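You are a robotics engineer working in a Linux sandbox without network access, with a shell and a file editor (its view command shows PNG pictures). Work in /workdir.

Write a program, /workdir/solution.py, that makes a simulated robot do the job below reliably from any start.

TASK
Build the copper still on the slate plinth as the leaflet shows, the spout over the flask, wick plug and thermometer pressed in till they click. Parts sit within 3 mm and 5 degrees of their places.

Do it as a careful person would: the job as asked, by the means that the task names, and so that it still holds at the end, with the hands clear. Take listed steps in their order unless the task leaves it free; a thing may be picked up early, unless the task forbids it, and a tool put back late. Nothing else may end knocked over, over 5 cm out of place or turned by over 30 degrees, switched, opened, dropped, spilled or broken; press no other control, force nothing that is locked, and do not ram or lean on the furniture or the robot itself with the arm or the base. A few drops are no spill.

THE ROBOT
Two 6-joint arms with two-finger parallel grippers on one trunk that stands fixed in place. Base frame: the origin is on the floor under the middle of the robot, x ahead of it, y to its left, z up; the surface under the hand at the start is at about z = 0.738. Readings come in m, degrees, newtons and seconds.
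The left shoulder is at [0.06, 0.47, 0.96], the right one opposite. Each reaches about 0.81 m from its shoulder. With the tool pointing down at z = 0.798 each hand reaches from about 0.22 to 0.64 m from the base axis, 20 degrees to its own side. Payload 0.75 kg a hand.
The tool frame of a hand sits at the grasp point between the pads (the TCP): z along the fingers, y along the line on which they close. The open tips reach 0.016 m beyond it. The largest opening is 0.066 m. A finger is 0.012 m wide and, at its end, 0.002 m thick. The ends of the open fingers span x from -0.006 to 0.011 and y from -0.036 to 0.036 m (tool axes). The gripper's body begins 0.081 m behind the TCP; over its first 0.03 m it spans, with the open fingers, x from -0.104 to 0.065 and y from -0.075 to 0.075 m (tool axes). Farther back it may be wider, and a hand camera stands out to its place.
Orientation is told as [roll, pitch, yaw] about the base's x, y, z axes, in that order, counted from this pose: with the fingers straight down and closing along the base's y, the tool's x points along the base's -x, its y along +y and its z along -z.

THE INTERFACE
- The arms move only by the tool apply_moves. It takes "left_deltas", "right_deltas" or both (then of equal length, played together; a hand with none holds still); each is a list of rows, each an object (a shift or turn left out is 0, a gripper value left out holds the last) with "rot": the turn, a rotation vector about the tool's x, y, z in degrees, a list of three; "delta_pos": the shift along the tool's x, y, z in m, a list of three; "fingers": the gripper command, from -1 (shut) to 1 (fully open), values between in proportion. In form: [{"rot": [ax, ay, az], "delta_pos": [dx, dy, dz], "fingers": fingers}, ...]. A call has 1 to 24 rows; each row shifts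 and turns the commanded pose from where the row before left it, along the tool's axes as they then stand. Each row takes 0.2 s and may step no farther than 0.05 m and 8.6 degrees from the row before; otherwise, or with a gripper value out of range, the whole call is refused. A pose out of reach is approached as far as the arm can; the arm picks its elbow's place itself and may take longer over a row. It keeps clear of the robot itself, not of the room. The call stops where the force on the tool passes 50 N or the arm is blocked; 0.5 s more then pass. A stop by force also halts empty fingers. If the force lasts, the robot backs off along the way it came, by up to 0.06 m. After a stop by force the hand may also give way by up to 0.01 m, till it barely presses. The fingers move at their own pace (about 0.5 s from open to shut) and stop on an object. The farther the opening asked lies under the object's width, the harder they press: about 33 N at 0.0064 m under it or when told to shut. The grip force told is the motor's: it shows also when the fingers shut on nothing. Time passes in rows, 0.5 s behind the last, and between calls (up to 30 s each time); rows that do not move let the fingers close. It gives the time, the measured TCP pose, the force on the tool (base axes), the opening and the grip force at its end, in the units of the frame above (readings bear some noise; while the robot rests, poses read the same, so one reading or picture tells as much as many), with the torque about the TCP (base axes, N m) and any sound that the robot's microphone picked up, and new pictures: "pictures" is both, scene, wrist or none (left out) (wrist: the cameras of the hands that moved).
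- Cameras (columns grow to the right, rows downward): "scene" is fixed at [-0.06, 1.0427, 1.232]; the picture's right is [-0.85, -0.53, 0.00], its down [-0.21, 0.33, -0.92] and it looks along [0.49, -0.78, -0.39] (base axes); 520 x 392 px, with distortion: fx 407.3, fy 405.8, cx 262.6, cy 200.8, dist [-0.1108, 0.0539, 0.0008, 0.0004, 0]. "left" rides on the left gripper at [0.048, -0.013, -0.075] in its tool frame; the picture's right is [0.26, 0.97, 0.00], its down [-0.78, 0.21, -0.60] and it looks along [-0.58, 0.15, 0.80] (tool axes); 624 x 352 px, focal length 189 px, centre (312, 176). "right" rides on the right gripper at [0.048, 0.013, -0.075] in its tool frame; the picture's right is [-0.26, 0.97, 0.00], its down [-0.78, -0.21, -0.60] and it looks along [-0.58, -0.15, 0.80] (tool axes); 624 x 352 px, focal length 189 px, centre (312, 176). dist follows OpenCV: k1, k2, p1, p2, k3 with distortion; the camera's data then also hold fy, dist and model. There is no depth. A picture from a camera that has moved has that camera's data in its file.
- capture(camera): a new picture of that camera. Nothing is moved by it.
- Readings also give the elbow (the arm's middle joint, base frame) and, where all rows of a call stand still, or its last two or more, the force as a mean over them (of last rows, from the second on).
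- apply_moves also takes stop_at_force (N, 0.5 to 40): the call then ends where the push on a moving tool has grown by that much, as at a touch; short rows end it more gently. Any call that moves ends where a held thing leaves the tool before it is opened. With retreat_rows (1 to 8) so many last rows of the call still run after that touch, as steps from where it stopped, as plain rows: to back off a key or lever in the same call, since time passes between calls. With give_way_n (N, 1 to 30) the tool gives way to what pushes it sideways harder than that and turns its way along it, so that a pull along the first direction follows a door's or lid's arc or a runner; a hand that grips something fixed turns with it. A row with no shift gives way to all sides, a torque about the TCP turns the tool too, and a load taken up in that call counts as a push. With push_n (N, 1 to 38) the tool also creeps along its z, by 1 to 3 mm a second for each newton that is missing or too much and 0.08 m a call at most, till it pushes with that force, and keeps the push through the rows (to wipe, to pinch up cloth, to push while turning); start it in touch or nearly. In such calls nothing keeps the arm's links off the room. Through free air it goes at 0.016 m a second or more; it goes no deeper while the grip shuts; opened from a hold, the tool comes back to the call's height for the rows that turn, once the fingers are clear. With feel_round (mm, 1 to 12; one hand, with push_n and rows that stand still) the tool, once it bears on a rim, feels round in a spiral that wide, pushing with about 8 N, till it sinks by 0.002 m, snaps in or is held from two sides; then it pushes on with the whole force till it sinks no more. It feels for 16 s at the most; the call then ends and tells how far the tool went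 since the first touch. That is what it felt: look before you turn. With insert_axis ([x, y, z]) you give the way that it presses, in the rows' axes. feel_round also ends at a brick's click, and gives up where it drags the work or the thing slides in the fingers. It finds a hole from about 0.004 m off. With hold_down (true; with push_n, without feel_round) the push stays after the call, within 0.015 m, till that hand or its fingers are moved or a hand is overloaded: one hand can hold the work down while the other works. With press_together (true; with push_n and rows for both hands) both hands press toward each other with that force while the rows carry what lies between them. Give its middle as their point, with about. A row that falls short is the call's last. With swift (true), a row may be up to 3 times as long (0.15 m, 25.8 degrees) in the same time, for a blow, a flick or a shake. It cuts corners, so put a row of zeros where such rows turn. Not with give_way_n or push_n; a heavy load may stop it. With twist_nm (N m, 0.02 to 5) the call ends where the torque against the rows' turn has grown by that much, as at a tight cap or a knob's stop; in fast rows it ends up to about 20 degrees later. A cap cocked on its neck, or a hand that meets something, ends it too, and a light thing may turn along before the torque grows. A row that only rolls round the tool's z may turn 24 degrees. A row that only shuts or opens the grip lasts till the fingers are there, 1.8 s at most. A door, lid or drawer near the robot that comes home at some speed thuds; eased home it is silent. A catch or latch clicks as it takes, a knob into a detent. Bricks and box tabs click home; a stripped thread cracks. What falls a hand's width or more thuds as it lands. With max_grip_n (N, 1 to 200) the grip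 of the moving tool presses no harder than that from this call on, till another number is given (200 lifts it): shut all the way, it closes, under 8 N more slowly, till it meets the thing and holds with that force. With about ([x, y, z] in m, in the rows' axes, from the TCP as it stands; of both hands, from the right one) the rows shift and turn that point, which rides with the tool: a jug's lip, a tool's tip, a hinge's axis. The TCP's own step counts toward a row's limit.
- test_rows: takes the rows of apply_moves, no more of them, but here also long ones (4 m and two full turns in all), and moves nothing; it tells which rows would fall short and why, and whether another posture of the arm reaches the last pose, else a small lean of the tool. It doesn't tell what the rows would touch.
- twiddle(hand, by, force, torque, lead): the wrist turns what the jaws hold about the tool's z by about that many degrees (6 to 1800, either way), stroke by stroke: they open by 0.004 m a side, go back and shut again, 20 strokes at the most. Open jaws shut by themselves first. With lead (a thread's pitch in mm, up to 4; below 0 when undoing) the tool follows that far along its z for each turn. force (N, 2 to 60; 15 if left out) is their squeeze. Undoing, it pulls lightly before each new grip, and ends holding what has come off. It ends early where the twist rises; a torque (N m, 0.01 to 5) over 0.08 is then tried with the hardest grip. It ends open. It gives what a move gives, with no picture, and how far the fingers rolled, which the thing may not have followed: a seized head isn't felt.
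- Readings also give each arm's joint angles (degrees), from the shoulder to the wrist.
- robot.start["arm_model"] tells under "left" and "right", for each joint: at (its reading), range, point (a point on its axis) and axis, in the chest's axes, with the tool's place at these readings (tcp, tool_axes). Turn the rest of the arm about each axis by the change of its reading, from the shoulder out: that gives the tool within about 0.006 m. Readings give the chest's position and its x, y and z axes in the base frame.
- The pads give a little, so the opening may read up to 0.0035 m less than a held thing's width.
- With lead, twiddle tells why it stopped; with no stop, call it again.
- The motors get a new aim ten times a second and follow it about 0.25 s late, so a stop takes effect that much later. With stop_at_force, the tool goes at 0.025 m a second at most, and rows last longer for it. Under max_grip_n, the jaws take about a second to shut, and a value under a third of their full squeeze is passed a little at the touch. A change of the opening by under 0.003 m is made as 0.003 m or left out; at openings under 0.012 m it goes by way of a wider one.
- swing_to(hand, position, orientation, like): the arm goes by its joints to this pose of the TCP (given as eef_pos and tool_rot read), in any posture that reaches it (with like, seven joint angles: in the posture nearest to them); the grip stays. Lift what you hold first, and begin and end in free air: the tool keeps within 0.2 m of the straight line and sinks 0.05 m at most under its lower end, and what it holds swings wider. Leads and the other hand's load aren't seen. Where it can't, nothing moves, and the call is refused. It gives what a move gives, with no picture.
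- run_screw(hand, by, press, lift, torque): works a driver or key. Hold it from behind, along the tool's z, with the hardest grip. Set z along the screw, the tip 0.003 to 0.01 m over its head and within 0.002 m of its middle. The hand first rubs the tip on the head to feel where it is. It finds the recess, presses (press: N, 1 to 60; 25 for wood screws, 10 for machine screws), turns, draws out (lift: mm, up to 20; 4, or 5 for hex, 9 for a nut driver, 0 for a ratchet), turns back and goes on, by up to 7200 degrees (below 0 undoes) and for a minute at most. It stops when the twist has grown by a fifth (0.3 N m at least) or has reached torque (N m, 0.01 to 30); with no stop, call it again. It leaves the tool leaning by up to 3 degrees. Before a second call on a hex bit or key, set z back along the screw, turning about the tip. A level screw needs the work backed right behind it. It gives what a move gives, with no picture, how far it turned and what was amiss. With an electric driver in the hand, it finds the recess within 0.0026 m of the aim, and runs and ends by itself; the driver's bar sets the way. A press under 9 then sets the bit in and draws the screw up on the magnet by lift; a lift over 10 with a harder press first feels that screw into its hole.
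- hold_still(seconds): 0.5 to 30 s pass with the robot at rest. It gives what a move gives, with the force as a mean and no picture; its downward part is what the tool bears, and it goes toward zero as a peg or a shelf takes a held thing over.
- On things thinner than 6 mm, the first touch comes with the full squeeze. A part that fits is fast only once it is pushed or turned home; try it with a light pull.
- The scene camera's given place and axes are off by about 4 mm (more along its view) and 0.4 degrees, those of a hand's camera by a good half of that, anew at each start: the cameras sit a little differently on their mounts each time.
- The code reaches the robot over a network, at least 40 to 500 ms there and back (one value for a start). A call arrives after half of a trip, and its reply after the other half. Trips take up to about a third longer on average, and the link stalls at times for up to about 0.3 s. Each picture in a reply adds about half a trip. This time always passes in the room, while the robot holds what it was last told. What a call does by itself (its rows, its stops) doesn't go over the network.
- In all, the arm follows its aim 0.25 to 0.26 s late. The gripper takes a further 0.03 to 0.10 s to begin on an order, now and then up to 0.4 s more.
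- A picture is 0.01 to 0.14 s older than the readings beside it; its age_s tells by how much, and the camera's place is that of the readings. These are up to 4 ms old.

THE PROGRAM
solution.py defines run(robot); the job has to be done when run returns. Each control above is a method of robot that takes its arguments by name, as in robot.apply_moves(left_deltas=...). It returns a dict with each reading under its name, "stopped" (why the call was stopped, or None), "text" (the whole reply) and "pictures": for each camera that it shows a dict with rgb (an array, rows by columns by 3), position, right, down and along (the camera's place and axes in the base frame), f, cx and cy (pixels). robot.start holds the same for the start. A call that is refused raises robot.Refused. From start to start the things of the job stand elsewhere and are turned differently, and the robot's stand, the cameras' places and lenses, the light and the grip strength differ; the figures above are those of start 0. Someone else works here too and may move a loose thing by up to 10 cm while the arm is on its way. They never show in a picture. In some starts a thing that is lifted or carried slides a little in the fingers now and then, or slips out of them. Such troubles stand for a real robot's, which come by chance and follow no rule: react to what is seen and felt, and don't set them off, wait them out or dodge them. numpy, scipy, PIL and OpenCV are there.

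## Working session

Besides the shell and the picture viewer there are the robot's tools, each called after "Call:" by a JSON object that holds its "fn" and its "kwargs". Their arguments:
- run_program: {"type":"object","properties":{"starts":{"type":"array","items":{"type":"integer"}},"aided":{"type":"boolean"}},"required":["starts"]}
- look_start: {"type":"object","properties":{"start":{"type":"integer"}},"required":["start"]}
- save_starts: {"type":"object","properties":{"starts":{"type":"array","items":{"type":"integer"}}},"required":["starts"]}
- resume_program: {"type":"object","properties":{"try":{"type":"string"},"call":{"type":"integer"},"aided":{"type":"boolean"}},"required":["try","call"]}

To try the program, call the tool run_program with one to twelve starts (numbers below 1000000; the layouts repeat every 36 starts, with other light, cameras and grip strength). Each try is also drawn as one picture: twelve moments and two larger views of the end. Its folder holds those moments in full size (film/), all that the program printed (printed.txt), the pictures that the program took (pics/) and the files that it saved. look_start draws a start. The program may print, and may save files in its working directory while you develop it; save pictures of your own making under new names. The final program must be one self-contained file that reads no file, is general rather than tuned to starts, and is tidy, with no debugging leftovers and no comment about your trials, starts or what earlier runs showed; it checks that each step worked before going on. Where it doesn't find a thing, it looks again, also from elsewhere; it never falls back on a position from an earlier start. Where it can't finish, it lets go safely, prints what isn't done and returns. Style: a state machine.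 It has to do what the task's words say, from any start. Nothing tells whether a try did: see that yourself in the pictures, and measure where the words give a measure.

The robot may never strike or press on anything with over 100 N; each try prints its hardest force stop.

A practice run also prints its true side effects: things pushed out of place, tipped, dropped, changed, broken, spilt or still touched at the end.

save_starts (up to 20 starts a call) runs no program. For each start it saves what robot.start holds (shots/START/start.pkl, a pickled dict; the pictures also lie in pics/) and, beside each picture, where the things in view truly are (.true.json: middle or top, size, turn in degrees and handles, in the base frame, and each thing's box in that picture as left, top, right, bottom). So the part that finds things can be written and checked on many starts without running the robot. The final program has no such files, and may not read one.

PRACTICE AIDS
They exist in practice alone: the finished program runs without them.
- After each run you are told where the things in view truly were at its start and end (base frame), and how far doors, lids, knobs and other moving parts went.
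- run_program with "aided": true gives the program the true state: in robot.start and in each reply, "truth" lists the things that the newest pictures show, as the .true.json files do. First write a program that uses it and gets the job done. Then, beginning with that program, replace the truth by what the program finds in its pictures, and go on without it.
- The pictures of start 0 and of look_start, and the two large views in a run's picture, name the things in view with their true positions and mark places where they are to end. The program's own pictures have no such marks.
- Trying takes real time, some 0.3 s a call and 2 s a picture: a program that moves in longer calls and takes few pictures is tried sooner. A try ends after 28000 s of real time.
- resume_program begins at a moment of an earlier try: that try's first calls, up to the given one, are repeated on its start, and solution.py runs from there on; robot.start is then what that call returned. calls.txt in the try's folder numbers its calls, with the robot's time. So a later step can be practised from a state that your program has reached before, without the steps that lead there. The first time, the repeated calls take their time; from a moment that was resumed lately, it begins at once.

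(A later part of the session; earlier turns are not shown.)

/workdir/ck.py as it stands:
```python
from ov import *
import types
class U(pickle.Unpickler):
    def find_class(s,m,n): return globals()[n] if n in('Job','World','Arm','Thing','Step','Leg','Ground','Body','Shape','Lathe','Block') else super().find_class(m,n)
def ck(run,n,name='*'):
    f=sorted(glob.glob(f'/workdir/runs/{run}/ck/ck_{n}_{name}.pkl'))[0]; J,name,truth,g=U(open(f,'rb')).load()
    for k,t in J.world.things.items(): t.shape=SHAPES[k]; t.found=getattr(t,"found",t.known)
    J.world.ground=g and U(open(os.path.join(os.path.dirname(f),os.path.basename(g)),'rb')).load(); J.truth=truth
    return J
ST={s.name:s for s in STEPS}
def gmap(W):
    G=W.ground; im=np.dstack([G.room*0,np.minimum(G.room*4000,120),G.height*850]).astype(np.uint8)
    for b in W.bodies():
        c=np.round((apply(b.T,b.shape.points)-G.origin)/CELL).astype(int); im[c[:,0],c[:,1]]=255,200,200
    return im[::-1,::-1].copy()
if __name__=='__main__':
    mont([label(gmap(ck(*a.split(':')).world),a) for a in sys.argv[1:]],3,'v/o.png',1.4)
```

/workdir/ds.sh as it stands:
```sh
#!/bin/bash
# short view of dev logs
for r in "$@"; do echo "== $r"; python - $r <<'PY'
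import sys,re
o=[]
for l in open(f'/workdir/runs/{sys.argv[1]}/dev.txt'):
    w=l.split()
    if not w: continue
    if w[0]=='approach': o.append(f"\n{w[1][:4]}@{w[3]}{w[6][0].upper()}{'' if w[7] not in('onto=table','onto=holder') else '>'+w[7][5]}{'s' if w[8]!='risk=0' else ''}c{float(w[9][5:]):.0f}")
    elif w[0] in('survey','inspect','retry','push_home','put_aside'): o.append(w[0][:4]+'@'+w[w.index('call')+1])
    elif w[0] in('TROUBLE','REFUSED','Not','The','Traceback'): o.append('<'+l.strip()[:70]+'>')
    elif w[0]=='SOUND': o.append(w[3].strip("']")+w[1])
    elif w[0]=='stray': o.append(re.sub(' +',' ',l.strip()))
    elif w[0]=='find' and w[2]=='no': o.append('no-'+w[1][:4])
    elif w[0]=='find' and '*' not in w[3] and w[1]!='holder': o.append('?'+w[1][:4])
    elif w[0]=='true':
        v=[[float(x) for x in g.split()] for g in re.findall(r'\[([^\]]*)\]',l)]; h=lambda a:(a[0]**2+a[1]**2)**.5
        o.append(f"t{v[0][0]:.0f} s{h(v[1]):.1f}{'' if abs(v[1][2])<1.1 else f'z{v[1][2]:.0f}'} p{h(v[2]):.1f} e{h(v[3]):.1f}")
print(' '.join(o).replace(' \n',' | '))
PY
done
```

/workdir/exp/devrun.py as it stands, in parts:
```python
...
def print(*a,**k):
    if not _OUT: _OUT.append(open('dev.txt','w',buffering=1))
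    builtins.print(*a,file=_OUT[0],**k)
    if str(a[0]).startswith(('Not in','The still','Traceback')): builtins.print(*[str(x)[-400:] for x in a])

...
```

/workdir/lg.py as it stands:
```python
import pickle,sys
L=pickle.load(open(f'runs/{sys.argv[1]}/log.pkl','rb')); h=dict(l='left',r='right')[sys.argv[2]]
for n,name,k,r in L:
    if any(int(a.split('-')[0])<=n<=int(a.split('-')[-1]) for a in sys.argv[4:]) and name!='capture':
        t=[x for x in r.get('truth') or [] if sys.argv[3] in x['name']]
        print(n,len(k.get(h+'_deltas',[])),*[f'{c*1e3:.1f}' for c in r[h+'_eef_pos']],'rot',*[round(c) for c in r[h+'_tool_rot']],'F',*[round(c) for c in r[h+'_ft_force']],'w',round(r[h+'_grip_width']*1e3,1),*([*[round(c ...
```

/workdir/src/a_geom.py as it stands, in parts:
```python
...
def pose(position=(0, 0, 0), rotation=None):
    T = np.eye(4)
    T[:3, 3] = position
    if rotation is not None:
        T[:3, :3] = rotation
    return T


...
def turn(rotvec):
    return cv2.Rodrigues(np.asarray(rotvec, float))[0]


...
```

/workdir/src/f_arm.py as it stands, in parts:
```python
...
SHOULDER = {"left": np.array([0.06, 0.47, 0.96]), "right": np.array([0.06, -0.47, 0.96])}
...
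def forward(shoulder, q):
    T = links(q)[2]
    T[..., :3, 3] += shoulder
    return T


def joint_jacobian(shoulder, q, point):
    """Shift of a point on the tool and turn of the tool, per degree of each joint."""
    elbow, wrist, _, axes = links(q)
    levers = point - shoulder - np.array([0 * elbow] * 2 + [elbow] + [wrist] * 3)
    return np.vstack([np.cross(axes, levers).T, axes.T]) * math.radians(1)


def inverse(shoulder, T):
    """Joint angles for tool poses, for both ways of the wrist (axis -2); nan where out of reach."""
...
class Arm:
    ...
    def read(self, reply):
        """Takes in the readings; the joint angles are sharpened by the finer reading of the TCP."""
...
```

Call:
{"fn": "run_program", "kwargs": {"starts": [72,73,75,78,79], "aided": true}}

```text
start 72: the program ran to its end; ended at 1707 s after 1034 calls; force stops 0; side effects: none; picture: runs/025_start72/film.png
truly, at the start (base frame, m): slate plinth middle [0.447, 0.114, 0.751], turned -83.0 degrees; brass burner middle [0.295, 0.131, 0.752], turned -52.0 degrees; black stove ring middle [0.443, 0.381, 0.767], turned 27.0 degrees; copper boiler middle [0.438, 0.53, 0.778], turned -123.0 degrees; brass sieve middle [0.538, 0.298, 0.755], turned -127.0 degrees; copper column middle [0.307, 0.298, 0.763], turned 91.0 degrees; onion dome middle [0.301, 0.399, 0.77], turned 26.0 degrees; wooden pillar middle [0.319, -0.113, 0.779], turned 178.0 degrees; copper cooler middle [0.266, 0.009, 0.779], turned 108.0 degrees; cooling coil middle [0.357, -0.198, 0.785], turned -99.0 degrees; receiving flask middle [0.436, -0.308, 0.769], turned 161.0 degrees; swan neck pipe middle [0.63, -0.15, 0.79], turned -77.0 degrees; wick plug middle [0.558, -0.162, 0.755],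 turned -29.0 degrees; round thermometer middle [0.613, -0.03, 0.751], turned -104.0 degrees; leaflet middle [0.664, 0.532, 0.87], turned -83.0 degrees; pipe holder middle [0.606, -0.157, 0.771], turned -77.0 degrees
truly, at the end (base frame, m): slate plinth middle [0.447, 0.114, 0.751], turned -83.0 degrees; black stove ring middle [0.438, 0.199, 0.787], turned 4.0 degrees; copper boiler middle [0.439, 0.199, 0.848], turned -167.0 degrees; copper column middle [0.439, 0.199, 0.903], turned 92.0 degrees; onion dome middle [0.439, 0.199, 0.95], turned 9.0 degrees; wooden pillar middle [0.451, 0.08, 0.799], turned -163.0 degrees; copper cooler middle [0.454, 0.058, 0.873], turned -85.0 degrees; cooling coil middle [0.452, 0.079, 0.89], turned -146.0 degrees; receiving flask middle [0.46, 0.008, 0.789], turned -172.0 degrees; swan neck pipe middle [0.445, 0.139, 0.968], turned -84.0 degrees; round thermometer middle [0.439, 0.198, 1.01], turned -91.0 degrees; black hand wheel middle [0.256, 0.633, 0.754], turned -83.0 degrees; black thumb nut middle [0.248, 0.711, 0.755], turned -83.0 degrees; peg board middle [0.288, 0.705, 0.764], turned -83.0 degrees
The still is built.

start 73: the program ran to its end; ended at 1830 s after 1214 calls; force stops 0; side effects: none; picture: runs/025_start73/film.png
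truly, at the start (base frame, m): slate plinth middle [0.39, -0.073, 0.749], turned -81.0 degrees; brass burner middle [0.203, 0.331, 0.749], turned -105.0 degrees; black stove ring middle [0.469, 0.29, 0.764], turned 13.0 degrees; copper boiler middle [0.32, 0.323, 0.775], turned -54.0 degrees; brass sieve middle [0.216, 0.052, 0.753], turned -157.0 degrees; copper column middle [0.499, 0.033, 0.76], turned -172.0 degrees; onion dome middle [0.366, 0.196, 0.767], turned 99.0 degrees; wooden pillar middle [0.251, -0.088, 0.776], turned -78.0 degrees; copper cooler middle [0.28, -0.348, 0.777], turned -174.0 degrees; cooling coil middle [0.266, -0.214, 0.782], turned -119.0 degrees; receiving flask middle [0.551, -0.268, 0.766], turned -74.0 degrees; swan neck pipe middle [0.449, -0.386, 0.788], turned -81.0 degrees; wick plug middle [0.583, -0.33, 0.745], turned -15.0 degrees; round thermometer middle [0.559, -0.196, 0.749], turned -104.0 degrees; pipe holder middle [0.425, -0.39, 0.768], turned -81.0 degrees; knurled spindle middle [0.325, 0.438, 0.786], turned -86.0 degrees
truly, at the end (base frame, m): slate plinth middle [0.39, -0.073, 0.749], turned -81.0 degrees; brass burner middle [0.377, 0.012, 0.769], turned -84.0 degrees; black stove ring middle [0.378, 0.012, 0.784], turned -16.0 degrees; copper boiler middle [0.378, 0.012, 0.845], turned -79.0 degrees; copper column middle [0.378, 0.012, 0.9], turned 177.0 degrees; onion dome middle [0.378, 0.011, 0.947], turned 86.0 degrees; wooden pillar middle [0.396, -0.108, 0.796], turned -76.0 degrees; copper cooler middle [0.405, -0.13, 0.871], turned -69.0 degrees; cooling coil middle [0.397, -0.107, 0.887], turned -121.0 degrees; receiving flask middle [0.407, -0.179, 0.786], turned -57.0 degrees; swan neck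 pipe middle [0.388, -0.048, 0.966], turned -81.0 degrees; round thermometer middle [0.379, 0.011, 1.008], turned -77.0 degrees; knurled spindle middle [0.325, 0.438, 0.786], turned -86.0 degrees; brass spacer middle [0.32, 0.513, 0.766], turned -86.0 degrees; black hand wheel middle [0.239, 0.44, 0.751], turned -86.0 degrees; black thumb nut middle [0.234, 0.517, 0.752], turned -86.0 degrees
The still is built.

start 75: the program ran to its end; ended at 593 s after 386 calls; force stops 0; side effects: still stove is still touched; picture: runs/025_start75/film.png
truly, at the start (base frame, m): slate plinth middle [0.627, -0.101, 0.748], turned 12.0 degrees; brass burner middle [0.564, 0.164, 0.749], turned 154.0 degrees; black stove ring middle [0.382, -0.036, 0.764], turned -109.0 degrees; copper boiler middle [0.486, 0.278, 0.775], turned 123.0 degrees; brass sieve middle [0.304, 0.08, 0.752], turned 146.0 degrees; copper column middle [0.443, 0.131, 0.76], turned -9.0 degrees; onion dome middle [0.325, 0.228, 0.767], turned 170.0 degrees; wooden pillar middle [0.378, -0.273, 0.776], turned -18.0 degrees; copper cooler middle [0.289, -0.425, 0.776], turned -119.0 degrees; cooling coil middle [0.387, -0.133, 0.782], turned 47.0 degrees; receiving flask middle [0.408, -0.371, 0.766], turned -174.0 degrees; swan neck pipe middle [0.569, -0.349, 0.788], turned -64.0 degrees; wick plug middle [0.55, -0.466, 0.752], turned 78.0 degrees; round thermometer middle [0.415, -0.486, 0.748], turned -60.0 degrees; pipe holder middle [0.546, -0.36, 0.768], turned -64.0 degrees; knurled spindle middle [0.433, 0.476, 0.785], turned -91.0 degrees
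truly, at the end (base frame, m): slate plinth middle [0.593, -0.117, 0.748], turned -15.0 degrees; brass burner middle [0.512, -0.095, 0.769], turned 98.0 degrees; black stove ring middle [0.38, -0.039, 0.802], turned -109.0 degrees; copper boiler middle [0.55, 0.323, 0.775], turned 113.0 degrees; brass sieve middle [0.304, 0.08, 0.752], turned 146.0 degrees; copper column middle [0.443, 0.131, 0.76], turned -9.0 degrees; onion dome middle [0.325, 0.228, 0.767], turned 170.0 degrees; wooden pillar middle [0.626, -0.126, 0.796], turned 64.0 degrees; copper cooler middle [0.289, -0.425, 0.776], turned -119.0 degrees; cooling coil middle [0.387, -0.133, 0.782], turned 47.0 degrees; receiving flask middle [0.697, -0.145, 0.786], turned 106.0 degrees; swan neck pipe middle [0.569, -0.349, 0.788], turned -64.0 degrees; wick plug middle [0.512, -0.095, 0.789], turned -103.0 degrees; knurled spindle middle [0.433, 0.476, 0.785], turned -91.0 degrees; black hand wheel middle [0.348, 0.484, 0.751], turned -91.0 degrees; black thumb nut middle [0.349, 0.562, 0.752], turned -91.0 degrees
solution.py:1954: RuntimeWarning: invalid value encountered in cast
  return self.gaps[tuple(np.clip(cells, 0, np.array(self.gaps.shape) - 1).astype(int).T)] - CELL[0]
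.ground.distance(spots) - radii)
                   ~~~~~~~~~~~~~~~~~~~~^^^^^^^
  File "solution.py", line 1954, in distance
    return self.gaps[tuple(np.clip(cells, 0, np.array(self.gaps.shape) - 1).astype(int).T)] - CELL[0]
           ~~~~~~~~~^^^^^^^^^^^^^^^^^^^^^^^^^^^^^^^^^^^^^^^^^^^^^^^^^^^^^^^^^^^^^^^^^^^^^^^
IndexError: index -9223372036854775808 is out of bounds for axis 0 with size 100

start 78: the program ran to its end; ended at 674 s after 444 calls; force stops 0; side effects: none; picture: runs/025_start78/film.png
truly, at the start (base frame, m): slate plinth middle [0.637, 0.095, 0.761], turned -4.0 degrees; brass burner middle [0.362, 0.433, 0.762], turned -60.0 degrees; black stove ring middle [0.351, 0.238, 0.777], turned -129.0 degrees; copper boiler middle [0.534, 0.32, 0.788], turned -14.0 degrees; brass sieve middle [0.318, 0.017, 0.765], turned 101.0 degrees; copper column middle [0.399, 0.126, 0.773], turned 67.0 degrees; onion dome middle [0.326, 0.351, 0.78], turned 104.0 degrees; wooden pillar middle [0.443, -0.188, 0.789], turned 169.0 degrees; copper cooler middle [0.325, -0.193, 0.789], turned -174.0 degrees; cooling coil middle [0.374, -0.362, 0.795], turned 104.0 degrees; receiving flask middle [0.344, -0.276, 0.779], turned -74.0 degrees; swan neck pipe middle [0.663, -0.232, 0.801], turned -74.0 degrees; wick plug middle [0.416, 0.038, 0.757], turned -64.0 degrees; round thermometer middle [0.645, -0.352, 0.761], turned 44.0 degrees; knurled spindle middle [0.411, 0.564, 0.798], turned -86.0 degrees; leaflet middle [0.698, 0.476, 0.881], turned -85.0 degrees
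truly, at the end (base frame, m): slate plinth middle [0.598, 0.11, 0.761], turned 21.0 degrees; brass burner middle [0.519, 0.078, 0.782], turned -177.0 degrees; black stove ring middle [0.518, 0.078, 0.797], turned -131.0 degrees; copper boiler middle [0.534, 0.32, 0.788], turned -14.0 degrees; brass sieve middle [0.318, 0.017, 0.765], turned 101.0 degrees; copper column middle [0.399, 0.126, 0.773], turned 67.0 degrees; wooden pillar middle [0.63, 0.123, 0.809], turned -163.0 degrees; copper cooler middle [0.325, -0.193, 0.789], turned -174.0 degrees; cooling coil middle [0.374, -0.362, 0.795], turned 104.0 degrees; receiving flask middle [0.698, 0.149, 0.799], turned -43.0 degrees; swan neck pipe middle [0.663, -0.232, 0.801], turned -74.0 degrees; wick plug middle [0.519, 0.078, 0.801], turned 174.0 degrees; round thermometer middle [0.645, -0.352, 0.761], turned 44.0 degrees; pipe holder middle [0.639, -0.239, 0.781], turned -74.0 degrees; leaflet middle [0.698, 0.476, 0.881], turned -85.0 degrees
solution.py:1954: RuntimeWarning: invalid value encountered in cast
  return self.gaps[tuple(np.clip(cells, 0, np.array(self.gaps.shape) - 1).astype(int).T)] - CELL[0]
.ground.distance(spots) - radii)
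                   ~~~~~~~~~~~~~~~~~~~~^^^^^^^
  File "solution.py", line 1954, in distance
    return self.gaps[tuple(np.clip(cells, 0, np.array(self.gaps.shape) - 1).astype(int).T)] - CELL[0]
           ~~~~~~~~~^^^^^^^^^^^^^^^^^^^^^^^^^^^^^^^^^^^^^^^^^^^^^^^^^^^^^^^^^^^^^^^^^^^^^^^
IndexError: index -9223372036854775808 is out of bounds for axis 0 with size 100

start 79: the program ran to its end; ended at 1387 s after 916 calls; force stops 3, the hardest at 60 N; side effects: none; picture: runs/025_start79/film.png
truly, at the start (base frame, m): slate plinth middle [0.494, 0.022, 0.759], turned 86.0 degrees; brass burner middle [0.342, 0.085, 0.759], turned -8.0 degrees; black stove ring middle [0.636, 0.022, 0.774], turned -132.0 degrees; copper boiler middle [0.593, 0.241, 0.785], turned 78.0 degrees; brass sieve middle [0.386, 0.278, 0.763], turned -62.0 degrees; copper column middle [0.577, 0.359, 0.77], turned -59.0 degrees; onion dome middle [0.345, 0.376, 0.777], turned -41.0 degrees; wooden pillar middle [0.325, -0.017, 0.786], turned 133.0 degrees; copper cooler middle [0.321, -0.421, 0.787], turned -16.0 degrees; cooling coil middle [0.38, -0.26, 0.792], turned 60.0 degrees; receiving flask middle [0.617, -0.466, 0.776], turned 133.0 degrees; swan neck pipe middle [0.507, -0.338, 0.798], turned -94.0 degrees; wick plug middle [0.637, -0.259, 0.755], turned -176.0 degrees; round thermometer middle [0.598, -0.198, 0.759], turned 49.0 degrees; pipe holder middle [0.482, -0.336, 0.778], turned -94.0 degrees; knurled spindle middle [0.508, 0.495, 0.796], turned -96.0 degrees
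truly, at the end (base frame, m): slate plinth middle [0.494, 0.022, 0.759], turned 86.0 degrees; brass burner middle [0.488, -0.063, 0.779], turned -30.0 degrees; black stove ring middle [0.488, -0.063, 0.794], turned -123.0 degrees; copper boiler middle [0.488, -0.062, 0.855], turned 28.0 degrees; copper column middle [0.488, -0.063, 0.91], turned -150.0 degrees; onion dome middle [0.487, -0.063, 0.957], turned -171.0 degrees; wooden pillar middle [0.468, 0.024, 0.79], turned 130.0 degrees; copper cooler middle [0.383, 0.169, 0.787], turned -54.0 degrees; cooling coil middle [0.38, -0.26, 0.792], turned 60.0 degrees; receiving flask middle [0.503, 0.13, 0.796], turned -152.0 degrees; swan neck pipe middle [0.507, -0.338, 0.798], turned -94.0 degrees; round thermometer middle [0.598, -0.198, 0.759], turned 49.0 degrees; black hand wheel middle [0.424, 0.511, 0.761], turned -96.0 degrees; knurled spindle middle [0.508, 0.495, 0.796], turned -96.0 degrees; black thumb nut middle [0.432, 0.589, 0.762], turned -96.0 degrees; peg board middle [0.471, 0.575, 0.771], turned -96.0 degrees
truly, parts that move: light switch rocker turns from -7 (shut) to 7 (open) degrees: 7 at the start, 7 to 7 on the way, 7 at the end
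Not in place: pillar, cooler, coil, pipe, thermometer
```

```bash
cd /workdir; ./ds.sh 025_start{72,73,75,78,79} | cut -c1-1300; grep -A22 Traceback runs/025_start75/dev.txt | grep "File" ; grep -A22 Traceback runs/025_start78/dev.txt | grep "File"
```

```text
== 025_start72
surv@6 no-hold no-pipe no-flas no-wick no-flas no-wick no-flas no-wick insp@50 no-wick no-wick insp@56 | burn@64Lc1 t0 s0.5 p0.5 e0.4 | flas@118Rc1 t0 s1.2 p1.2 e0.2 | pill@175Lc1 t0 s0.4 p0.4 e0.5 | wick@230R>tc6 | wick@264Lc1 retr@307 retr@326 t4 s1.0z8 p2.4 e0.5 | wick@356Lc1 snap399 t0 s0.0 p0.7 e0.7 | stov@407Lc2 t0 s0.7 p0.7 e0.6 | boil@466Lc1 t0 s1.4 p1.4 e0.4 | siev@525Lc1 t0 s0.0 p1.5 e0.6 | colu@578Lc1 t0 s0.0 p1.5 e0.5 | dome@626Lc1 t0 s0.0 p2.1 e0.9 | cool@680Lc3 t0 s0.8 p0.4 e1.1 | coil@736Rc3 retr@790 t0 s1.7 p2.8 e4.0 | coil@835Lc1 t0 s0.8 p0.8 e0.2 | pipe@893Rc8 t0 s0.3 p2.3 e0.7 | ther@944R>tc5 | ther@972Lc1 snap1017 t0 s0.3 p2.4 e0.9 <The still is built.>
== 025_start73
surv@6 no-cool no-hold no-pipe no-wick no-wick no-wick insp@50 | burn@58Lc3 t0 s1.3 p1.3 e0.6 | flas@107Rc1 t0 s0.6 p0.6 e0.3 | pill@154Rc1 <TROUBLE 171 carry the right arm fell short (stopped in row 5 (right ha> surv@174 | pill@219Rc1 t0 s0.7 p0.7 e0.4 | wick@269Rc5 snap314 t1 s0.0 p1.1 e0.6 | stov@322Lc2 t0 s1.3 p1.3 e0.5 | boil@379Lc1 t0 s1.0 p1.3 e1.1 | siev@440Rc2 <TROUBLE 445 approach the sieve is not where it was> surv@447 | siev@492Lc1 t0 s1.0 p0.7 e0.8 | colu@537Lc1 t0 s0.0 p1.3 e0.4 | dome@592Lc1 t0 s0.0 p0.3 e0.4 | cool@635Rc3 t0 s0.3 p1.1 e0.2 | coil@692Rc1 t0 s0.8 p1.6 e0.1 | pipe@748Rc2 retr@784 retr@799 retr@818 retr@838 stray pipe [ 0. 13.8 3.9] 17 t16 s67.3z-11 p66.7 e1.7 | pipe@871Lc1 stray pipe [ 1.3 -1. 1.3] 4 t4 s0.8z5 p2.6 e0.3 | pipe@944Lc1 stray pipe [ 3.9 14.7 4.4] 17 t17 s67.8z-11 p68.3 e0.1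 | pipe@995Lc1 stray pipe [ 5.7 -6.7 -1.4] 6 t4 s1.4z5 p3.2 e0.6 | pipe@1049Lc1 stray pipe [-9.4 14.4 4.1] 16 t17 s67.1z-11 p66.5 e3.2 | pipe@1104Lc2 t0 s0.7 p2.0 e0.5 | ther@1153Rc1 snap1204 t0 s0.4 p2.3 e0.4 <The still is built.>
== 025_start75
surv@6 no-coil no-hold no-pipe no-flas no-wick no-flas no-wick no-flas no-wick insp@50 no-wick no-wick insp@56 | plin@62R>tc5 | plin@91R>tc1 | burn@116L>tc3 | burn@149Rc1 t0 s1.5 p1.5 e0.1 | flas@207Rc5 t0 s0.3 p0.3 e1.6 | pill@260Rc2 t0 s0.2 p0.2 e0.4 | wick@312Rc5 snap363 t2 s0.0 p1.1 e0.4 | stov@371Rc2 <Traceback (most recent call last):>
== 025_start78
surv@6 no-flas no-ther no-wick no-wick no-wick insp@50 | plin@57L>tc2 | plin@82L>tc4 | burn@109Lc2 t0 s0.6 p0.6 e0.9 | flas@159R>tc5 | flas@190Lc3 t0 s0.9 p0.9 e0.6 | pill@238R>tc4 | pill@265Lc2 t0 s0.9 p0.9 e0.4 | wick@318Lc6 t1 s0.0 p0.9 e0.3 push@373 snap386 t0 s0.0 p1.6 e0.2 | stov@395Lc3 t0 s1.7 p1.7 e0.4 <Traceback (most recent call last):>
== 025_start79
surv@6 no-wick no-wick insp@50 | burn@58Rc2 t0 s1.3 p1.3 e0.4 | flas@108R>tc3 | flas@140Lc1 t0 s1.4 p1.4 e0.3 | pill@193Lc1 t0 s1.2 p1.2 e0.4 | wick@242R>tc8 stray wick [ 0.8 1.4 -3.5] 1 | wick@284Lc5 snap333 t1 s0.0 p1.2 e0.1 | stov@341Lc6 <TROUBLE 361 carry the left arm fell short (stopped in row 9 (left hand> put_@361 <TROUBLE 363 carry the left arm fell short (stopped in row 6 (left hand> put_@363 | stov@376Rc2 t0 s0.2 p0.2 e0.3 | boil@427Lc3 t0 s1.0 p1.8 e0.4 | siev@474Lc3 t0 s1.4 p0.2 e0.1 | colu@517Lc3 t0 s1.0 p0.2 e0.2 | dome@580Lc3 t0 s1.0 p1.1 e0.9 | cool@631Rc5 <TROUBLE 678 insert the right arm fell short (out of reach)> put_@678 <TROUBLE 681 carry the right arm fell short (stopped in row 5 (right ha> put_@681 <TROUBLE 683 carry the right arm fell short (stopped in row 5 (right ha> put_@683 <TROUBLE 685 carry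 the right arm fell short (stopped in row 6 (right ha> surv@690 no-cool no-pill insp@736 ?pill | cool@744L>tc8 | pill@770Lc4 <TROUBLE 774 approach the pillar is not where it was> surv@776 no-pill insp@819 <TROUBLE 826 choose no grip takes the pillar to its place> surv@826 <TROUBLE 873 choose no grip takes the pillar to its place> surv@873 <TROUBLE 916 choose no grip takes the pillar to its place> <Not in place: pillar, cooler, coil, pipe, thermometer>
  File "solution.py", line 2716, in run
  File "solution.py", line 2283, in carry
  File "solution.py", line 1612, in plan_carry
  File "solution.py", line 1388, in rate
  File "solution.py", line 1284, in gaps
  File "solution.py", line 1954, in distance
  File "solution.py", line 2716, in run
  File "solution.py", line 2177, in choose
  File "solution.py", line 2189, in preparation
  File "solution.py", line 1544, in in_the_way
  File "solution.py", line 1534, in pick_cost
  File "solution.py", line 1535, in <genexpr>
  File "solution.py", line 1495, in options
  File "solution.py", line 1388, in rate
```

```bash
cd /workdir && cat > sec.sh <<'EOF'
#!/bin/bash
# sec.sh RUN from to : dev log between two calls
awk -v a=$2 -v b=$3 '/^[a-z_]+ .*call [0-9]+/{for(i=1;i<=NF;i++) if($i=="call") n=$(i+1)} n>=a&&n<=b' /workdir/runs/$1/dev.txt | sed -E 's/ +/ /g; s/ t=[0-9]+ real=[0-9]+//' | cut -c1-${4:-170}
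EOF
chmod +x sec.sh; ./sec.sh 025_start79 341 364 230;  python lg.py 025_start79 l stove 355-364
```

```text
choose wick call 341
approach stove call 341 left onto=plinth risk=0 cost=6.2 q=[-38. 66. 42. 0. 26. -0.]
 travel r 1 -> [ -1. -45. 125. 1. 70. -1.] off [-1.1 -0.1 0.2 1.4 -0.4 -1.1]
 travel l 2 -> [-38. 61. 43. -0. 30. 0.] off [ 0. -0.5 0.2 -0.5 -0.2 0.4]
 look 346 l 0.2s stov(0.5,385,5) stov(0.5,386,0) | err vs plin [1.7 0.8 0.5] tilt 0.1/[0]
grasp stove call 346
 look 348 l 0.1s stov(0.54,365,4) | err vs plin [1.6 0.9 0.5] tilt 0.1/[0]
 settle 4x [-0.4 0.3 -1.4] [-0.6 0.6 -0.6]
 settle 2x [-0.5 1. -0.3] [-0.3 -0.1 -0.3]
lift stove call 356
 look 358 l 0.1s stov(0.62,292,1) | err vs plin [1.2 1.6 0.2] tilt 1.2/[1]
carry stove call 358
 STOPPED 360 stopped in row 9 (left hand): the arm was blocked; the commanded pose is now the measured one []
TROUBLE 361 carry the left arm fell short (stopped in row 9 (left hand): the arm was blocked; the commanded pose is now the measured one)
recover stove call 361
put_aside stove call 361
carry stove call 361
 STOPPED 362 stopped in row 6 (left hand): the arm was blocked; the commanded pose is now the measured one []
TROUBLE 363 carry the left arm fell short (stopped in row 6 (left hand): the arm was blocked; the commanded pose is now the measured one)
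recover stove call 363
put_aside stove call 363
carry stove call 363
 travel l 2 -> [-75. 43. 79. 58. 45. -95.] off [-0.3 -0.8 1.1 -0.2 -0.6 -0.7]
 look 366 l 0.3s plin(0.49,382,4) stov(0.13,312,16) stov(0.62,322,13) pill(0.08,53,1) | err vs plin [5. 1.1 0.4] tilt 8.8/[9]
355 2 635.3 18.7 803.9 rot -1 -48 -36 F 1 -1 -2 w 66.0 636 22 774 -132.0 t 0
356 1 635.4 18.7 803.9 rot -1 -48 -36 F 1 -1 -1 w 58.9 636 21 774 -132.0 t 0
357 8 634.4 20.2 836.5 rot -1 -47 -36 F 6 -6 -5 w 58.9 635 23 806 -132.0 t 1
358 1 634.9 20.0 838.9 rot -1 -47 -36 F 9 -7 -5 w 58.9 635 23 809 -132.0 t 1
359 3 628.5 24.9 860.1 rot 0 -42 -36 F 21 -16 -12 w 58.9 627 30 830 -132.0 t 5
360 9 529.2 -32.2 819.9 rot 2 -39 -26 F -1 2 -1 w 58.0 530 -26 794 -121.0 t 0
361 0 529.5 -32.3 819.5 rot 2 -40 -26 F -2 2 5 w 58.0 530 -26 794 -121.0 t 0
362 20 528.3 -15.9 826.4 rot 1 -40 -19 F -2 1 -2 w 58.0 529 -11 801 -115.0 t 1
363 0 526.5 -14.6 819.6 rot 1 -39 -19 F 2 -2 4 w 58.0 527 -9 794 -115.0 t 1
364 4 527.5 -14.0 951.6 rot 1 -39 -20 F 1 -1 -3 w 58.0 528 -9 926 -115.0 t 0
```

```bash
cd /workdir && cat > z.py <<'EOF'
from t16 import *
L=pickle.load(open('runs/025_start79/log.pkl','rb'))
J=ck('025_start79',358,'carry'); W=J.world; a=W.arms[0]
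T=forward(SHOULDER['left'],a.aim); print(a.bias,a.shoulder*1e3,W.floor)
for n,name,k,r in L:
    if n in(359,360):
        for row in k['left_deltas']:
            T=T@pose(row['delta_pos'],turn(np.radians(row['rot']))); print(n,T[:3,3]*1e3,inverse(SHOULDER['left'],T)[0])
        print(r['left_joint angles'],r['time_s'],r['left_elbow'])
    if n in (358,361,362,363): print(n,r['left_joint angles'],r['time_s'],r['right_joint angles'])
EOF
python z.py
```

```text
[ 0.12  0.4  -0.39  0.02  1.61  1.24] [ 63.52 471.6  961.  ] 0.7430394369251793
358 [38.2, 62.1, 0.0, 41.8, -1.4, 29.2, 2.4] 524.4 [-1.0, -44.7, 0.0, 125.2, -0.2, 68.4, -2.6]
359 [637.34  17.94 867.52] [-38.28  59.3   43.     1.68  28.36  -2.45]
359 [637.53  18.01 907.32] [-38.28  56.86  40.09   1.53  33.71  -2.25]
359 [635.2   19.92 947.24] [-38.28  54.42  37.17   1.37  39.06  -2.06]
[38.3, 61.1, 0.0, 37.5, -1.2, 39.3, 2.2] 525.8 [0.289, 0.2901, 1.0527]
360 [632.83  20.13 921.27] [-38.4   56.15  37.7    1.5   39.01  -2.41]
360 [629.73  20.92 895.43] [-38.53  57.88  38.23   1.63  38.95  -2.77]
360 [609.13   5.53 896.57] [-41.49  56.33  40.65   7.21  39.25 -11.14]
360 [588.36  -8.86 898.89] [-44.45  54.79  43.08  12.79  39.55 -19.5 ]
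360 [567.42 -22.41 902.38] [-47.41  53.25  45.5   18.38  39.84 -27.87]
360 [546.28 -35.24 907.02] [-50.37  51.7   47.93  23.96  40.14 -36.24]
360 [524.89 -47.47 912.76] [-53.33  50.16  50.36  29.54  40.44 -44.61]
360 [503.17 -59.2  919.57] [-56.3   48.62  52.78  35.13  40.74 -52.98]
360 [481.02 -70.51 927.36] [-59.26  47.07  55.21  40.71  41.03 -61.35]
[52.1, 58.9, 0.0, 48.5, -28.4, 40.5, 43.2] 528.0 [0.237, 0.243, 1.0641]
361 [52.1, 58.9, 0.0, 48.6, -28.6, 40.3, 43.5] 528.8 [-0.8, -44.7, 0.0, 125.2, -0.5, 68.4, -2.1]
362 [52.1, 55.9, 0.0, 53.2, -32.6, 41.1, 52.2] 530.6 [-0.8, -44.7, 0.0, 125.2, -0.5, 68.4, -2.1]
363 [52.1, 56.4, 0.0, 53.5, -32.4, 41.1, 52.2] 531.5 [-0.8, -44.7, 0.0, 125.2, -0.5, 68.4, -2.1]
```

View /workdir/runs/025_start79/film.png

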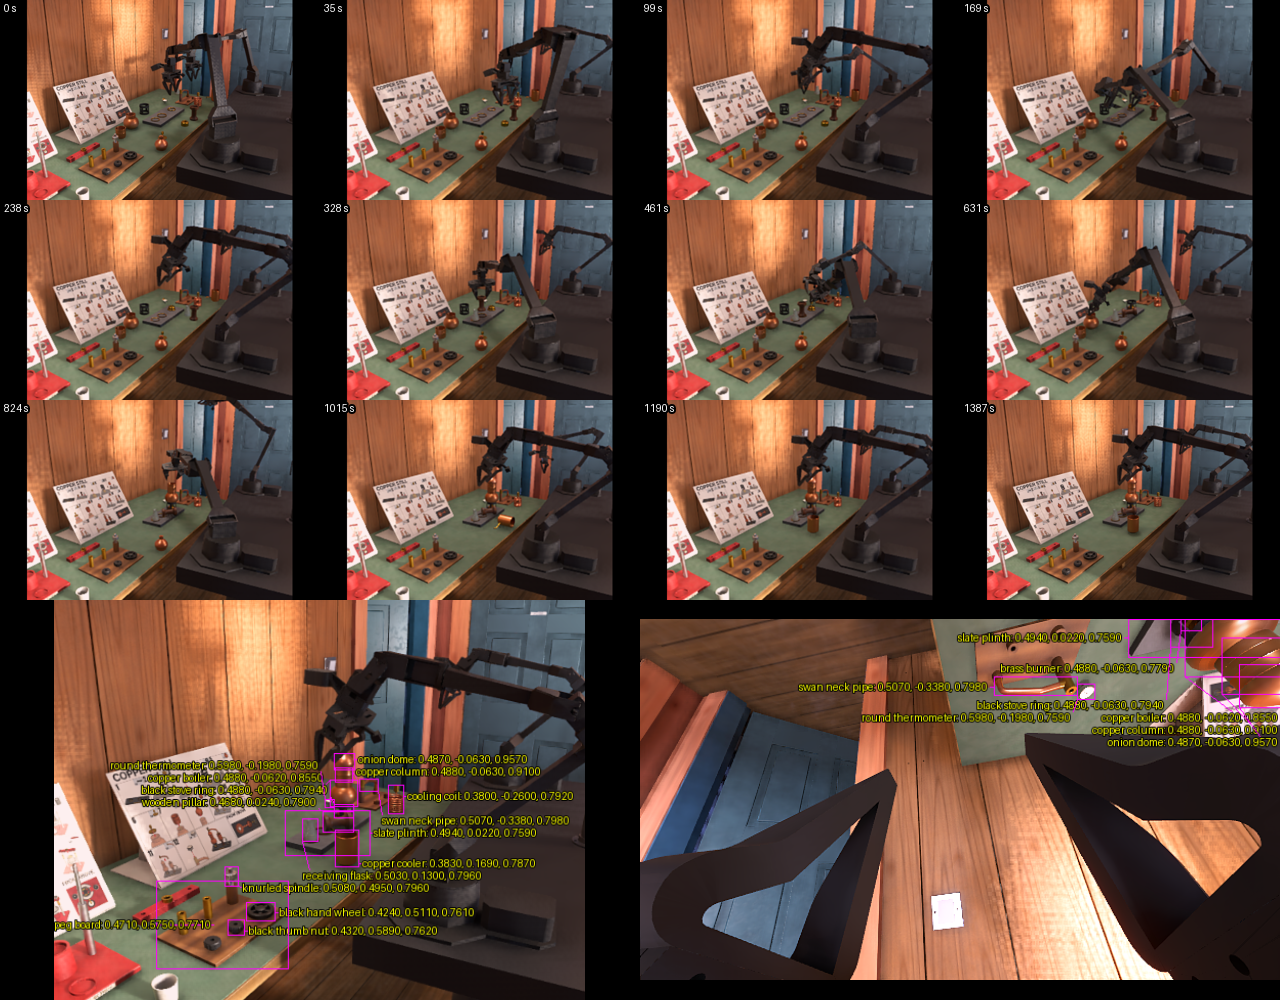

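```bash
cd /workdir && ./sec.sh 025_start79 650 690 200 | grep -v look;  python lg.py 025_start79 r cooler 674-686
```

```text
align cooler call 650
 travel l 1 -> [-15. 27. 109. -88. 59. 1.] off [ 0. -0.2 -0. 0.7 -0.4 0.2]
 settle 12x [ 2.1 3. 23.6] [ 1.8 -0.6 -0.3]
insert cooler call 668
 STOPPED 677 None ['right hand out of reach, approached as far as the arm can: row 1 (row 1: the arm is stretched; short by 0.019 m and 3.0 degrees)']
TROUBLE 678 insert the right arm fell short (out of reach)
recover cooler call 678
put_aside cooler call 678
 travel l 1 -> [ -0. -45. 125. -1. 70. -0.] off [-0.3 -0.4 0.3 -0.6 -0.2 -0.3]
carry cooler call 679
 STOPPED 680 stopped in row 5 (right hand): the force on the tool passed its limit at 60 N (the readings are from after the stop); the commanded pose is now the measured one []
TROUBLE 681 carry the right arm fell short (stopped in row 5 (right hand): the force on the tool passed its limit at 60 N (the readings are from after the stop); the commanded pose is now the measured
recover cooler call 681
put_aside cooler call 681
carry cooler call 681
 STOPPED 682 stopped in row 5 (right hand): the force on the tool passed its limit at 50 N (the readings are from after the stop); the commanded pose is now the measured one []
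TROUBLE 683 carry the right arm fell short (stopped in row 5 (right hand): the force on the tool passed its limit at 50 N (the readings are from after the stop); the commanded pose is now the measured
recover cooler call 683
put_aside cooler call 683
carry cooler call 683
 STOPPED 684 stopped in row 6 (right hand): the force on the tool passed its limit at 50 N (the readings are from after the stop); the commanded pose is now the measured one []
TROUBLE 685 carry the right arm fell short (stopped in row 6 (right hand): the force on the tool passed its limit at 50 N (the readings are from after the stop); the commanded pose is now the measured
recover cooler call 685
 sink 688 True 12.1,-10.6,37.3(F-2.9) 9.4,-15.7,23.9(o0.63 F0.8) 9.6,-15.4,24.0(o1.02 F2.0)
survey cooler call 690
 travel r 2 -> [ 0. -47. 125. -1. 70. 2.] off [ 0.2 -2. 0.3 -0.6 0.1 1.8]
 travel l 1 -> [ -9. -28. 134. 0. 74. 6.] off [ 0.1 -0.1 -0.6 0. 0.2 -0. ]
 travel l 1 -> [ -9. -1. 109. -0. 72. 6.] off [-0.2 -0.2 0.1 -0. 0. -0.4]
 travel l 1 -> [-9. 17. 85. -0. 68. 6.] off [-0.1 0.4 -0.7 -0.2 0.6 -0.2]
 travel l 1 -> [-30. 27. 70. 0. 67. -15.] off [-0.3 0.1 0.4 0.1 -0.4 -0.1]
 travel l 1 -> [-45. 39. 43. -0. 71. -30.] off [ 0.1 1. -1.6 -0.3 0.5 0.4]
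 travel l 1 -> [-55. 34. 60. 0. 75. -40.] off [ 0.1 1.7 -0.9 0.2 0.2 -0. ]
 travel l 1 -> [-39. 14. 89. -0. 77. -25.] off [ 0.4 -0.4 0.5 -0.2 -0.2 -0.2]
 travel l 1 -> [-64. 21. 80. -0. 74. -49.] off [-0. 0.3 0.7 -0. -0.2 0.1]
 travel l 1 -> [-57. 2. 105. -0. 72. -41.] off [ 0.2 -1. 0.5 -0.1 -0.1 0.4]
 travel l 1 -> [-41. -16. 125. 0. 71. -26.] off [ 0.2 -0.7 0.3 0. -0.1 0.3]
 travel l 1 -> [ -1. -45. 125. 1. 70. -1.] off [-0.7 -0.5 0.4 0.5 -0.2 -1.1]
 travel r 1 -> [ 9. -30. 135. 0. 73. -6.] off [-0.3 -0.9 0.4 0. -0.8 -0.3]
 travel r 1 -> [ 9. -1. 110. -0. 71. -6.] off [-0.2 -0.1 0.8 -0.2 -1.3 -0.2]
 travel r 1 -> [ 9. 16. 86. 0. 67. -5.] off [ 0.3 0. 0.2 0.1 -0.4 0.8]
 travel r 1 -> [31. 27. 71. -0. 68. 16.] off [ 0.5 -0.1 0.8 -0.4 0.2 0.3]
 travel r 2 -> [55. 33. 61. -0. 75. 40.] off [-0.3 0.6 -0.4 -0.1 -0.1 0.2]
 travel r 1 -> [40. 14. 88. 0. 77. 25.] off [-0.3 -0. -0.3 0.2 -0. 0. ]
 travel r 1 -> [65. 20. 79. -0. 74. 50.] off [ 0.1 -0.1 -0.5 -0. 0. -0.1]
 travel r 1 -> [ 57. 2. 104. 0. 73. 42.] off [ 0.2 -0.1 -0.5 0. -0.1 0. ]
 travel r 1 -> [ 42. -16. 124. 0. 71. 27.] off [ 0.2 -0.5 -0.1 0.1 -0.2 0.2]
 travel r 1 -> [ -2. -46. 126. 1. 70. -2.] off [-1.6 -1.3 1.1 0.7 -0.1 -2. ]
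674 2 494.4 65.6 922.4 rot 2 42 -166 F 2 3 -3 w 59.6 501 84 896 86.0 t 1
675 2 492.7 65.5 916.3 rot 3 42 -165 F 4 8 -4 w 59.6 499 83 890 86.0 t 1
676 2 495.2 67.2 937.2 rot 2 43 -166 F 0 -2 -1 w 59.6 502 86 911 86.0 t 2
677 2 495.1 67.0 937.3 rot 2 43 -166 F -1 -2 -1 w 59.6 502 85 911 86.0 t 2
678 0 494.2 66.1 924.7 rot 3 42 -166 F 0 -1 -1 w 59.6 500 84 898 86.0 t 1
679 0 494.1 66.1 924.7 rot 3 42 -166 F 0 0 0 w 59.6 500 84 898 86.0 t 1
680 5 485.8 53.4 880.7 rot 7 39 -164 F -5 -7 -1 w 60.7 493 71 860 86.0 t 4
681 0 486.8 54.0 879.1 rot 5 39 -167 F 2 6 9 w 60.7 494 72 859 85.0 t 5
682 19 489.2 60.6 874.9 rot 3 42 -164 F -3 -5 -2 w 59.8 495 78 856 87.0 t 4
683 0 488.7 60.2 872.9 rot 3 42 -165 F 0 0 3 w 59.8 495 77 855 86.0 t 5
684 18 444.6 76.8 867.1 rot -9 37 -175 F -2 -5 -2 w 59.8 451 96 852 82.0 t 14
685 0 445.4 73.3 857.7 rot -8 36 -175 F 1 0 0 w 59.8 451 92 842 82.0 t 14
686 2 440.7 68.2 841.5 rot -7 36 -175 F 6 11 -5 w 59.8 447 87 826 81.0 t 14
```

```bash
cd /workdir && cat > jt.py <<'EOF'
# jt.py RUN l|r ck_call last : commanded vs measured joints and torques
from ck import *
def trace(run,h,n0,n1):
    L=pickle.load(open(f'runs/{run}/log.pkl','rb')); a=ck(run,n0).world.arms[h=='r']; T=forward(SHOULDER[a.hand],a.aim)
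    for n,name,k,r in L:
        if n0<n<=n1 and (a.hand+'_deltas' in k or k.get('hand')==a.hand):
            for row in k.get(a.hand+'_deltas',[]): T=T@pose(row.get('delta_pos',[0,0,0]),turn(np.radians(row.get('rot',[0,0,0]))))
            a.read(r)
            if name=='swing_to': T=pose(k['position'],Rotation.from_euler("xyz",k['orientation'],degrees=True).as_matrix()*[-1,1,-1])
            aim=inverse(SHOULDER[a.hand],T)[int(a.q[4]<0)]
            yield n,a.q,aim-a.q,np.degrees(joint_jacobian(SHOULDER[a.hand],a.q,r[a.hand+'_eef_pos']).T@a.wrench)
            if r['stopped']: T=forward(SHOULDER[a.hand],a.q)
if __name__=='__main__':
    np.set_printoptions(precision=1)
    for n,q,d,t in trace(sys.argv[1],sys.argv[2],int(sys.argv[3]),int(sys.argv[4])): print(n,q[[1,2,4]],'lead',d[[1,2,4]],'Nm',t[[1,2,4]])
EOF
python jt.py 025_start79 l 356 366; python jt.py 025_start79 r 646 680 2>&1 | tail -32 ; ls runs/025_start79/ck | grep "_6[3-5]"
```

```text
357 [62.2 41.9 29.3] lead [-2.9  1.3 -0.9] Nm [ 2.5  0.3 -0.5]
358 [62.1 41.9 29.2] lead [-2.7  1.3 -0.9] Nm [ 2.1 -0.3 -0.9]
359 [61.  37.5 39.4] lead [-6.6 -0.4 -0.3] Nm [ 5.9 -0.1 -2.4]
360 [58.8 48.6 40.6] lead [-11.7   6.6   0.4] Nm [0.8 0.9 0.5]
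361 [58.8 48.7 40.4] lead [-0.  -0.1  0.2] Nm [-2.9 -1.3 -0.1]
362 [55.8 53.3 41.1] lead [-79.4  17.8   7. ] Nm [1.5 1.2 0.4]
363 [56.3 53.5 41.2] lead [-0.4 -0.2 -0. ] Nm [-2.7 -1.9 -0.5]
364 [48.7 42.6 57.3] lead [-3.1  0.2 -0.6] Nm [ 1.9  0.9 -0.1]
365 [42.4 79.7 43.3] lead [-2.4 -0.3 -0.1] Nm [ 2.  -0.3 -0.9]
366 [42.4 79.8 43.3] lead [-2.3 -0.4 -0.1] Nm [ 2.2 -0.3 -1.1]
647 [  6.8 126.1  80.9] lead [-1.1  0.3  0.4] Nm [ 0.9  0.4 -0.7]
648 [13.8 80.2 62. ] lead [-0.  -0.1 -0.7] Nm [1.2 2.  1.1]
649 [62.3 17.9 71. ] lead [-4.5  8.7 -4.1] Nm [1.1 1.2 1.2]
650 [62.9 16.6 71.5] lead [-5.2 10.  -4.5] Nm [1.3 1.1 1. ]
654 [60.4 36.4 57.7] lead [-7.3  3.9 -1.7] Nm [ 0.4 -4.5 -6.1]
655 [58.2 39.  58.1] lead [-5.7  2.3 -1.1] Nm [ 3.8 -1.2 -4. ]
656 [58.2 39.7 57.5] lead [-6.4  1.7 -1. ] Nm [ 4.2 -0.6 -3.4]
657 [58.2 39.6 57.1] lead [-6.9  2.2 -1. ] Nm [ 3.8 -2.4 -5.2]
658 [58.2 39.7 57.1] lead [-6.9  2.  -0.7] Nm [ 4.2 -2.  -5.1]
659 [58.2 39.8 57.4] lead [-6.9  2.  -0.7] Nm [ 3.7 -1.6 -4.4]
660 [58.2 39.9 57.5] lead [-6.9  2.  -1.1] Nm [ 3.9 -2.2 -5.2]
661 [57.7 40.8 57. ] lead [-6.6  1.2 -0.6] Nm [ 3.1 -3.  -5.5]
662 [57.7 39.7 58. ] lead [-6.3  1.7 -1. ] Nm [ 4.7 -0.1 -3.1]
663 [57.7 39.1 58.2] lead [-5.7  1.  -0.6] Nm [ 3.1 -1.8 -4.1]
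664 [57.6 39.4 58.1] lead [-6.   1.2 -1.1] Nm [ 4.2 -0.2 -2.9]
665 [57.7 38.1 58.5] lead [-5.9  2.2 -1.3] Nm [ 4.9  0.6 -2.5]
666 [57.6 38.2 58.2] lead [-5.5  1.5 -0.8] Nm [ 3.7 -1.1 -3.8]
667 [57.6 38.2 58.2] lead [-5.5  1.5 -0.8] Nm [ 3.6 -1.2 -3.9]
669 [61.9 23.5 67.3] lead [-2.2  4.2 -2.1] Nm [1.5 1.5 1.2]
670 [63.  20.6 68.3] lead [-2.9  5.7 -2.7] Nm [0.4 0.4 0.3]
671 [63.  20.6 68.3] lead [-2.9  5.7 -2.7] Nm [0.  0.3 0.5]
673 [64.  21.6 68.1] lead [-4.8  4.3 -1.9] Nm [ 2.4  0.2 -1.8]
674 [63.2 21.5 68.1] lead [-4.1  4.8 -2. ] Nm [ 1.7  0.6 -0.6]
675 [64.6 19.4 69.5] lead [-5.6  6.9 -3.4] Nm [ 2.3  0.5 -1.3]
676 [66.3 12.7 72.2] lead [-4.6  9.  -4.1] Nm [0.6 0.4 0.4]
677 [66.3 12.6 72.4] lead [-3.3  6.3 -3. ] Nm [0.4 0.3 0.3]
678 [67.2 12.8 72.5] lead [-0.9 -0.2 -0.2] Nm [0.4 0.3 0.2]
680 [63.3 27.7 68.1] lead [-24.   16.6  -1.1] Nm [1.4 1.7 1.4]
ck_631_approach.pkl
ck_631_choose.pkl
ck_637_grasp.pkl
ck_644_lift.pkl
ck_646_carry.pkl
ck_650_align.pkl
```

```bash
cd /workdir && python lg.py 025_start79 r cooler 643-658 667-673; cat > z.py <<'EOF'
from jt import *
L=pickle.load(open('runs/025_start79/log.pkl','rb'))
for n,name,k,r in L:
    if n in(648,649): print(n,name,np.round(k.get('position',0),4),np.round(k.get('like',0),1),r['right_joint angles'],r['time_s'],r['text'][:150].split('\n')[0])
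    if n in(654,660): print(r['right_joint angles'],r['right_moment'],r['left_ft_force'],r['left_eef_pos'])
EOF
python z.py
```

```text
643 2 301.1 -407.7 809.7 rot 0 45 93 F 0 0 -2 w 66.0 321 -421 787 -16.0 t 0
644 1 300.9 -408.0 810.3 rot 1 45 93 F 0 1 0 w 59.6 321 -421 787 -16.0 t 0
645 7 301.5 -406.4 864.9 rot 1 45 93 F 0 0 -5 w 59.6 321 -419 840 -16.0 t 1
646 1 301.4 -406.4 864.9 rot 1 45 93 F 0 1 -5 w 59.6 321 -419 840 -16.0 t 1
647 2 302.6 -405.0 904.6 rot 0 45 92 F 0 1 -4 w 59.6 322 -418 880 -16.0 t 1
648 14 392.8 -61.8 1078.2 rot 4 46 -166 F -2 -4 -3 w 59.6 401 -46 1051 84.0 t 1
649 7 496.0 62.5 959.3 rot 4 46 -166 F -3 -6 -2 w 59.6 504 80 932 84.0 t 1
650 1 496.4 62.9 959.6 rot 4 46 -166 F -3 -4 -2 w 59.6 504 80 932 84.0 t 1
651 0 496.4 62.9 959.7 rot 4 46 -166 F -2 -4 -2 w 59.6 504 80 933 84.0 t 1
652 0 496.5 62.8 959.7 rot 4 46 -166 F -1 -2 -1 w 59.6 504 80 933 84.0 t 1
653 0 496.5 62.8 959.7 rot 4 46 -166 F 0 -1 -1 w 59.6 504 80 933 84.0 t 1
654 13 488.9 68.1 881.0 rot 5 45 -163 F 17 32 -5 w 59.6 497 85 855 86.0 t 2
655 3 485.7 62.3 887.8 rot 6 45 -162 F 11 21 -8 w 59.6 494 78 861 87.0 t 3
656 2 486.8 60.9 883.5 rot 6 44 -162 F 10 19 -9 w 59.6 495 77 857 87.0 t 2
657 2 486.8 62.7 884.4 rot 6 45 -162 F 16 28 -9 w 59.6 495 79 858 87.0 t 2
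658 2 486.5 62.5 883.8 rot 6 44 -162 F 16 28 -10 w 59.6 495 79 857 87.0 t 2
667 1 488.2 64.1 900.6 rot 5 46 -162 F 12 21 -8 w 59.6 497 81 874 87.0 t 4
668 0 488.2 64.1 900.6 rot 5 46 -162 F 12 21 -8 w 59.6 497 81 874 87.0 t 4
669 14 493.7 65.0 925.7 rot 2 43 -166 F -4 -5 -2 w 59.6 501 83 900 86.0 t 1
670 2 494.8 67.0 929.8 rot 2 43 -166 F 0 -1 0 w 59.6 502 85 904 86.0 t 2
671 1 494.8 67.0 929.8 rot 2 43 -166 F -2 -2 0 w 59.6 502 85 904 86.0 t 2
672 0 494.8 67.0 929.8 rot 2 43 -166 F -1 -2 -1 w 59.6 502 85 904 86.0 t 2
673 2 493.9 65.2 912.7 rot 3 42 -166 F 6 11 -4 w 59.6 501 83 886 86.0 t 0
648 apply_moves 0 0 [63.7, 13.8, 0.0, 80.2, -41.9, 62.0, -116.8] 920.6 time_s: 920.6
649 apply_moves 0 0 [60.1, 62.3, 0.0, 17.9, -36.5, 71.0, -129.3] 922.7 time_s: 922.7
[60.6, 60.4, 0.0, 36.4, -40.7, 57.6, -119.7] [-0.03, 0.04, -0.06] [-0.3, 0.3, 1.0] [0.4702, 0.1844, 0.9101]
[60.5, 58.2, 0.0, 39.9, -40.8, 57.4, -119.9] [0.22, 0.02, 0.08] [-0.4, -0.3, 0.8] [0.4702, 0.1844, 0.9101]
```

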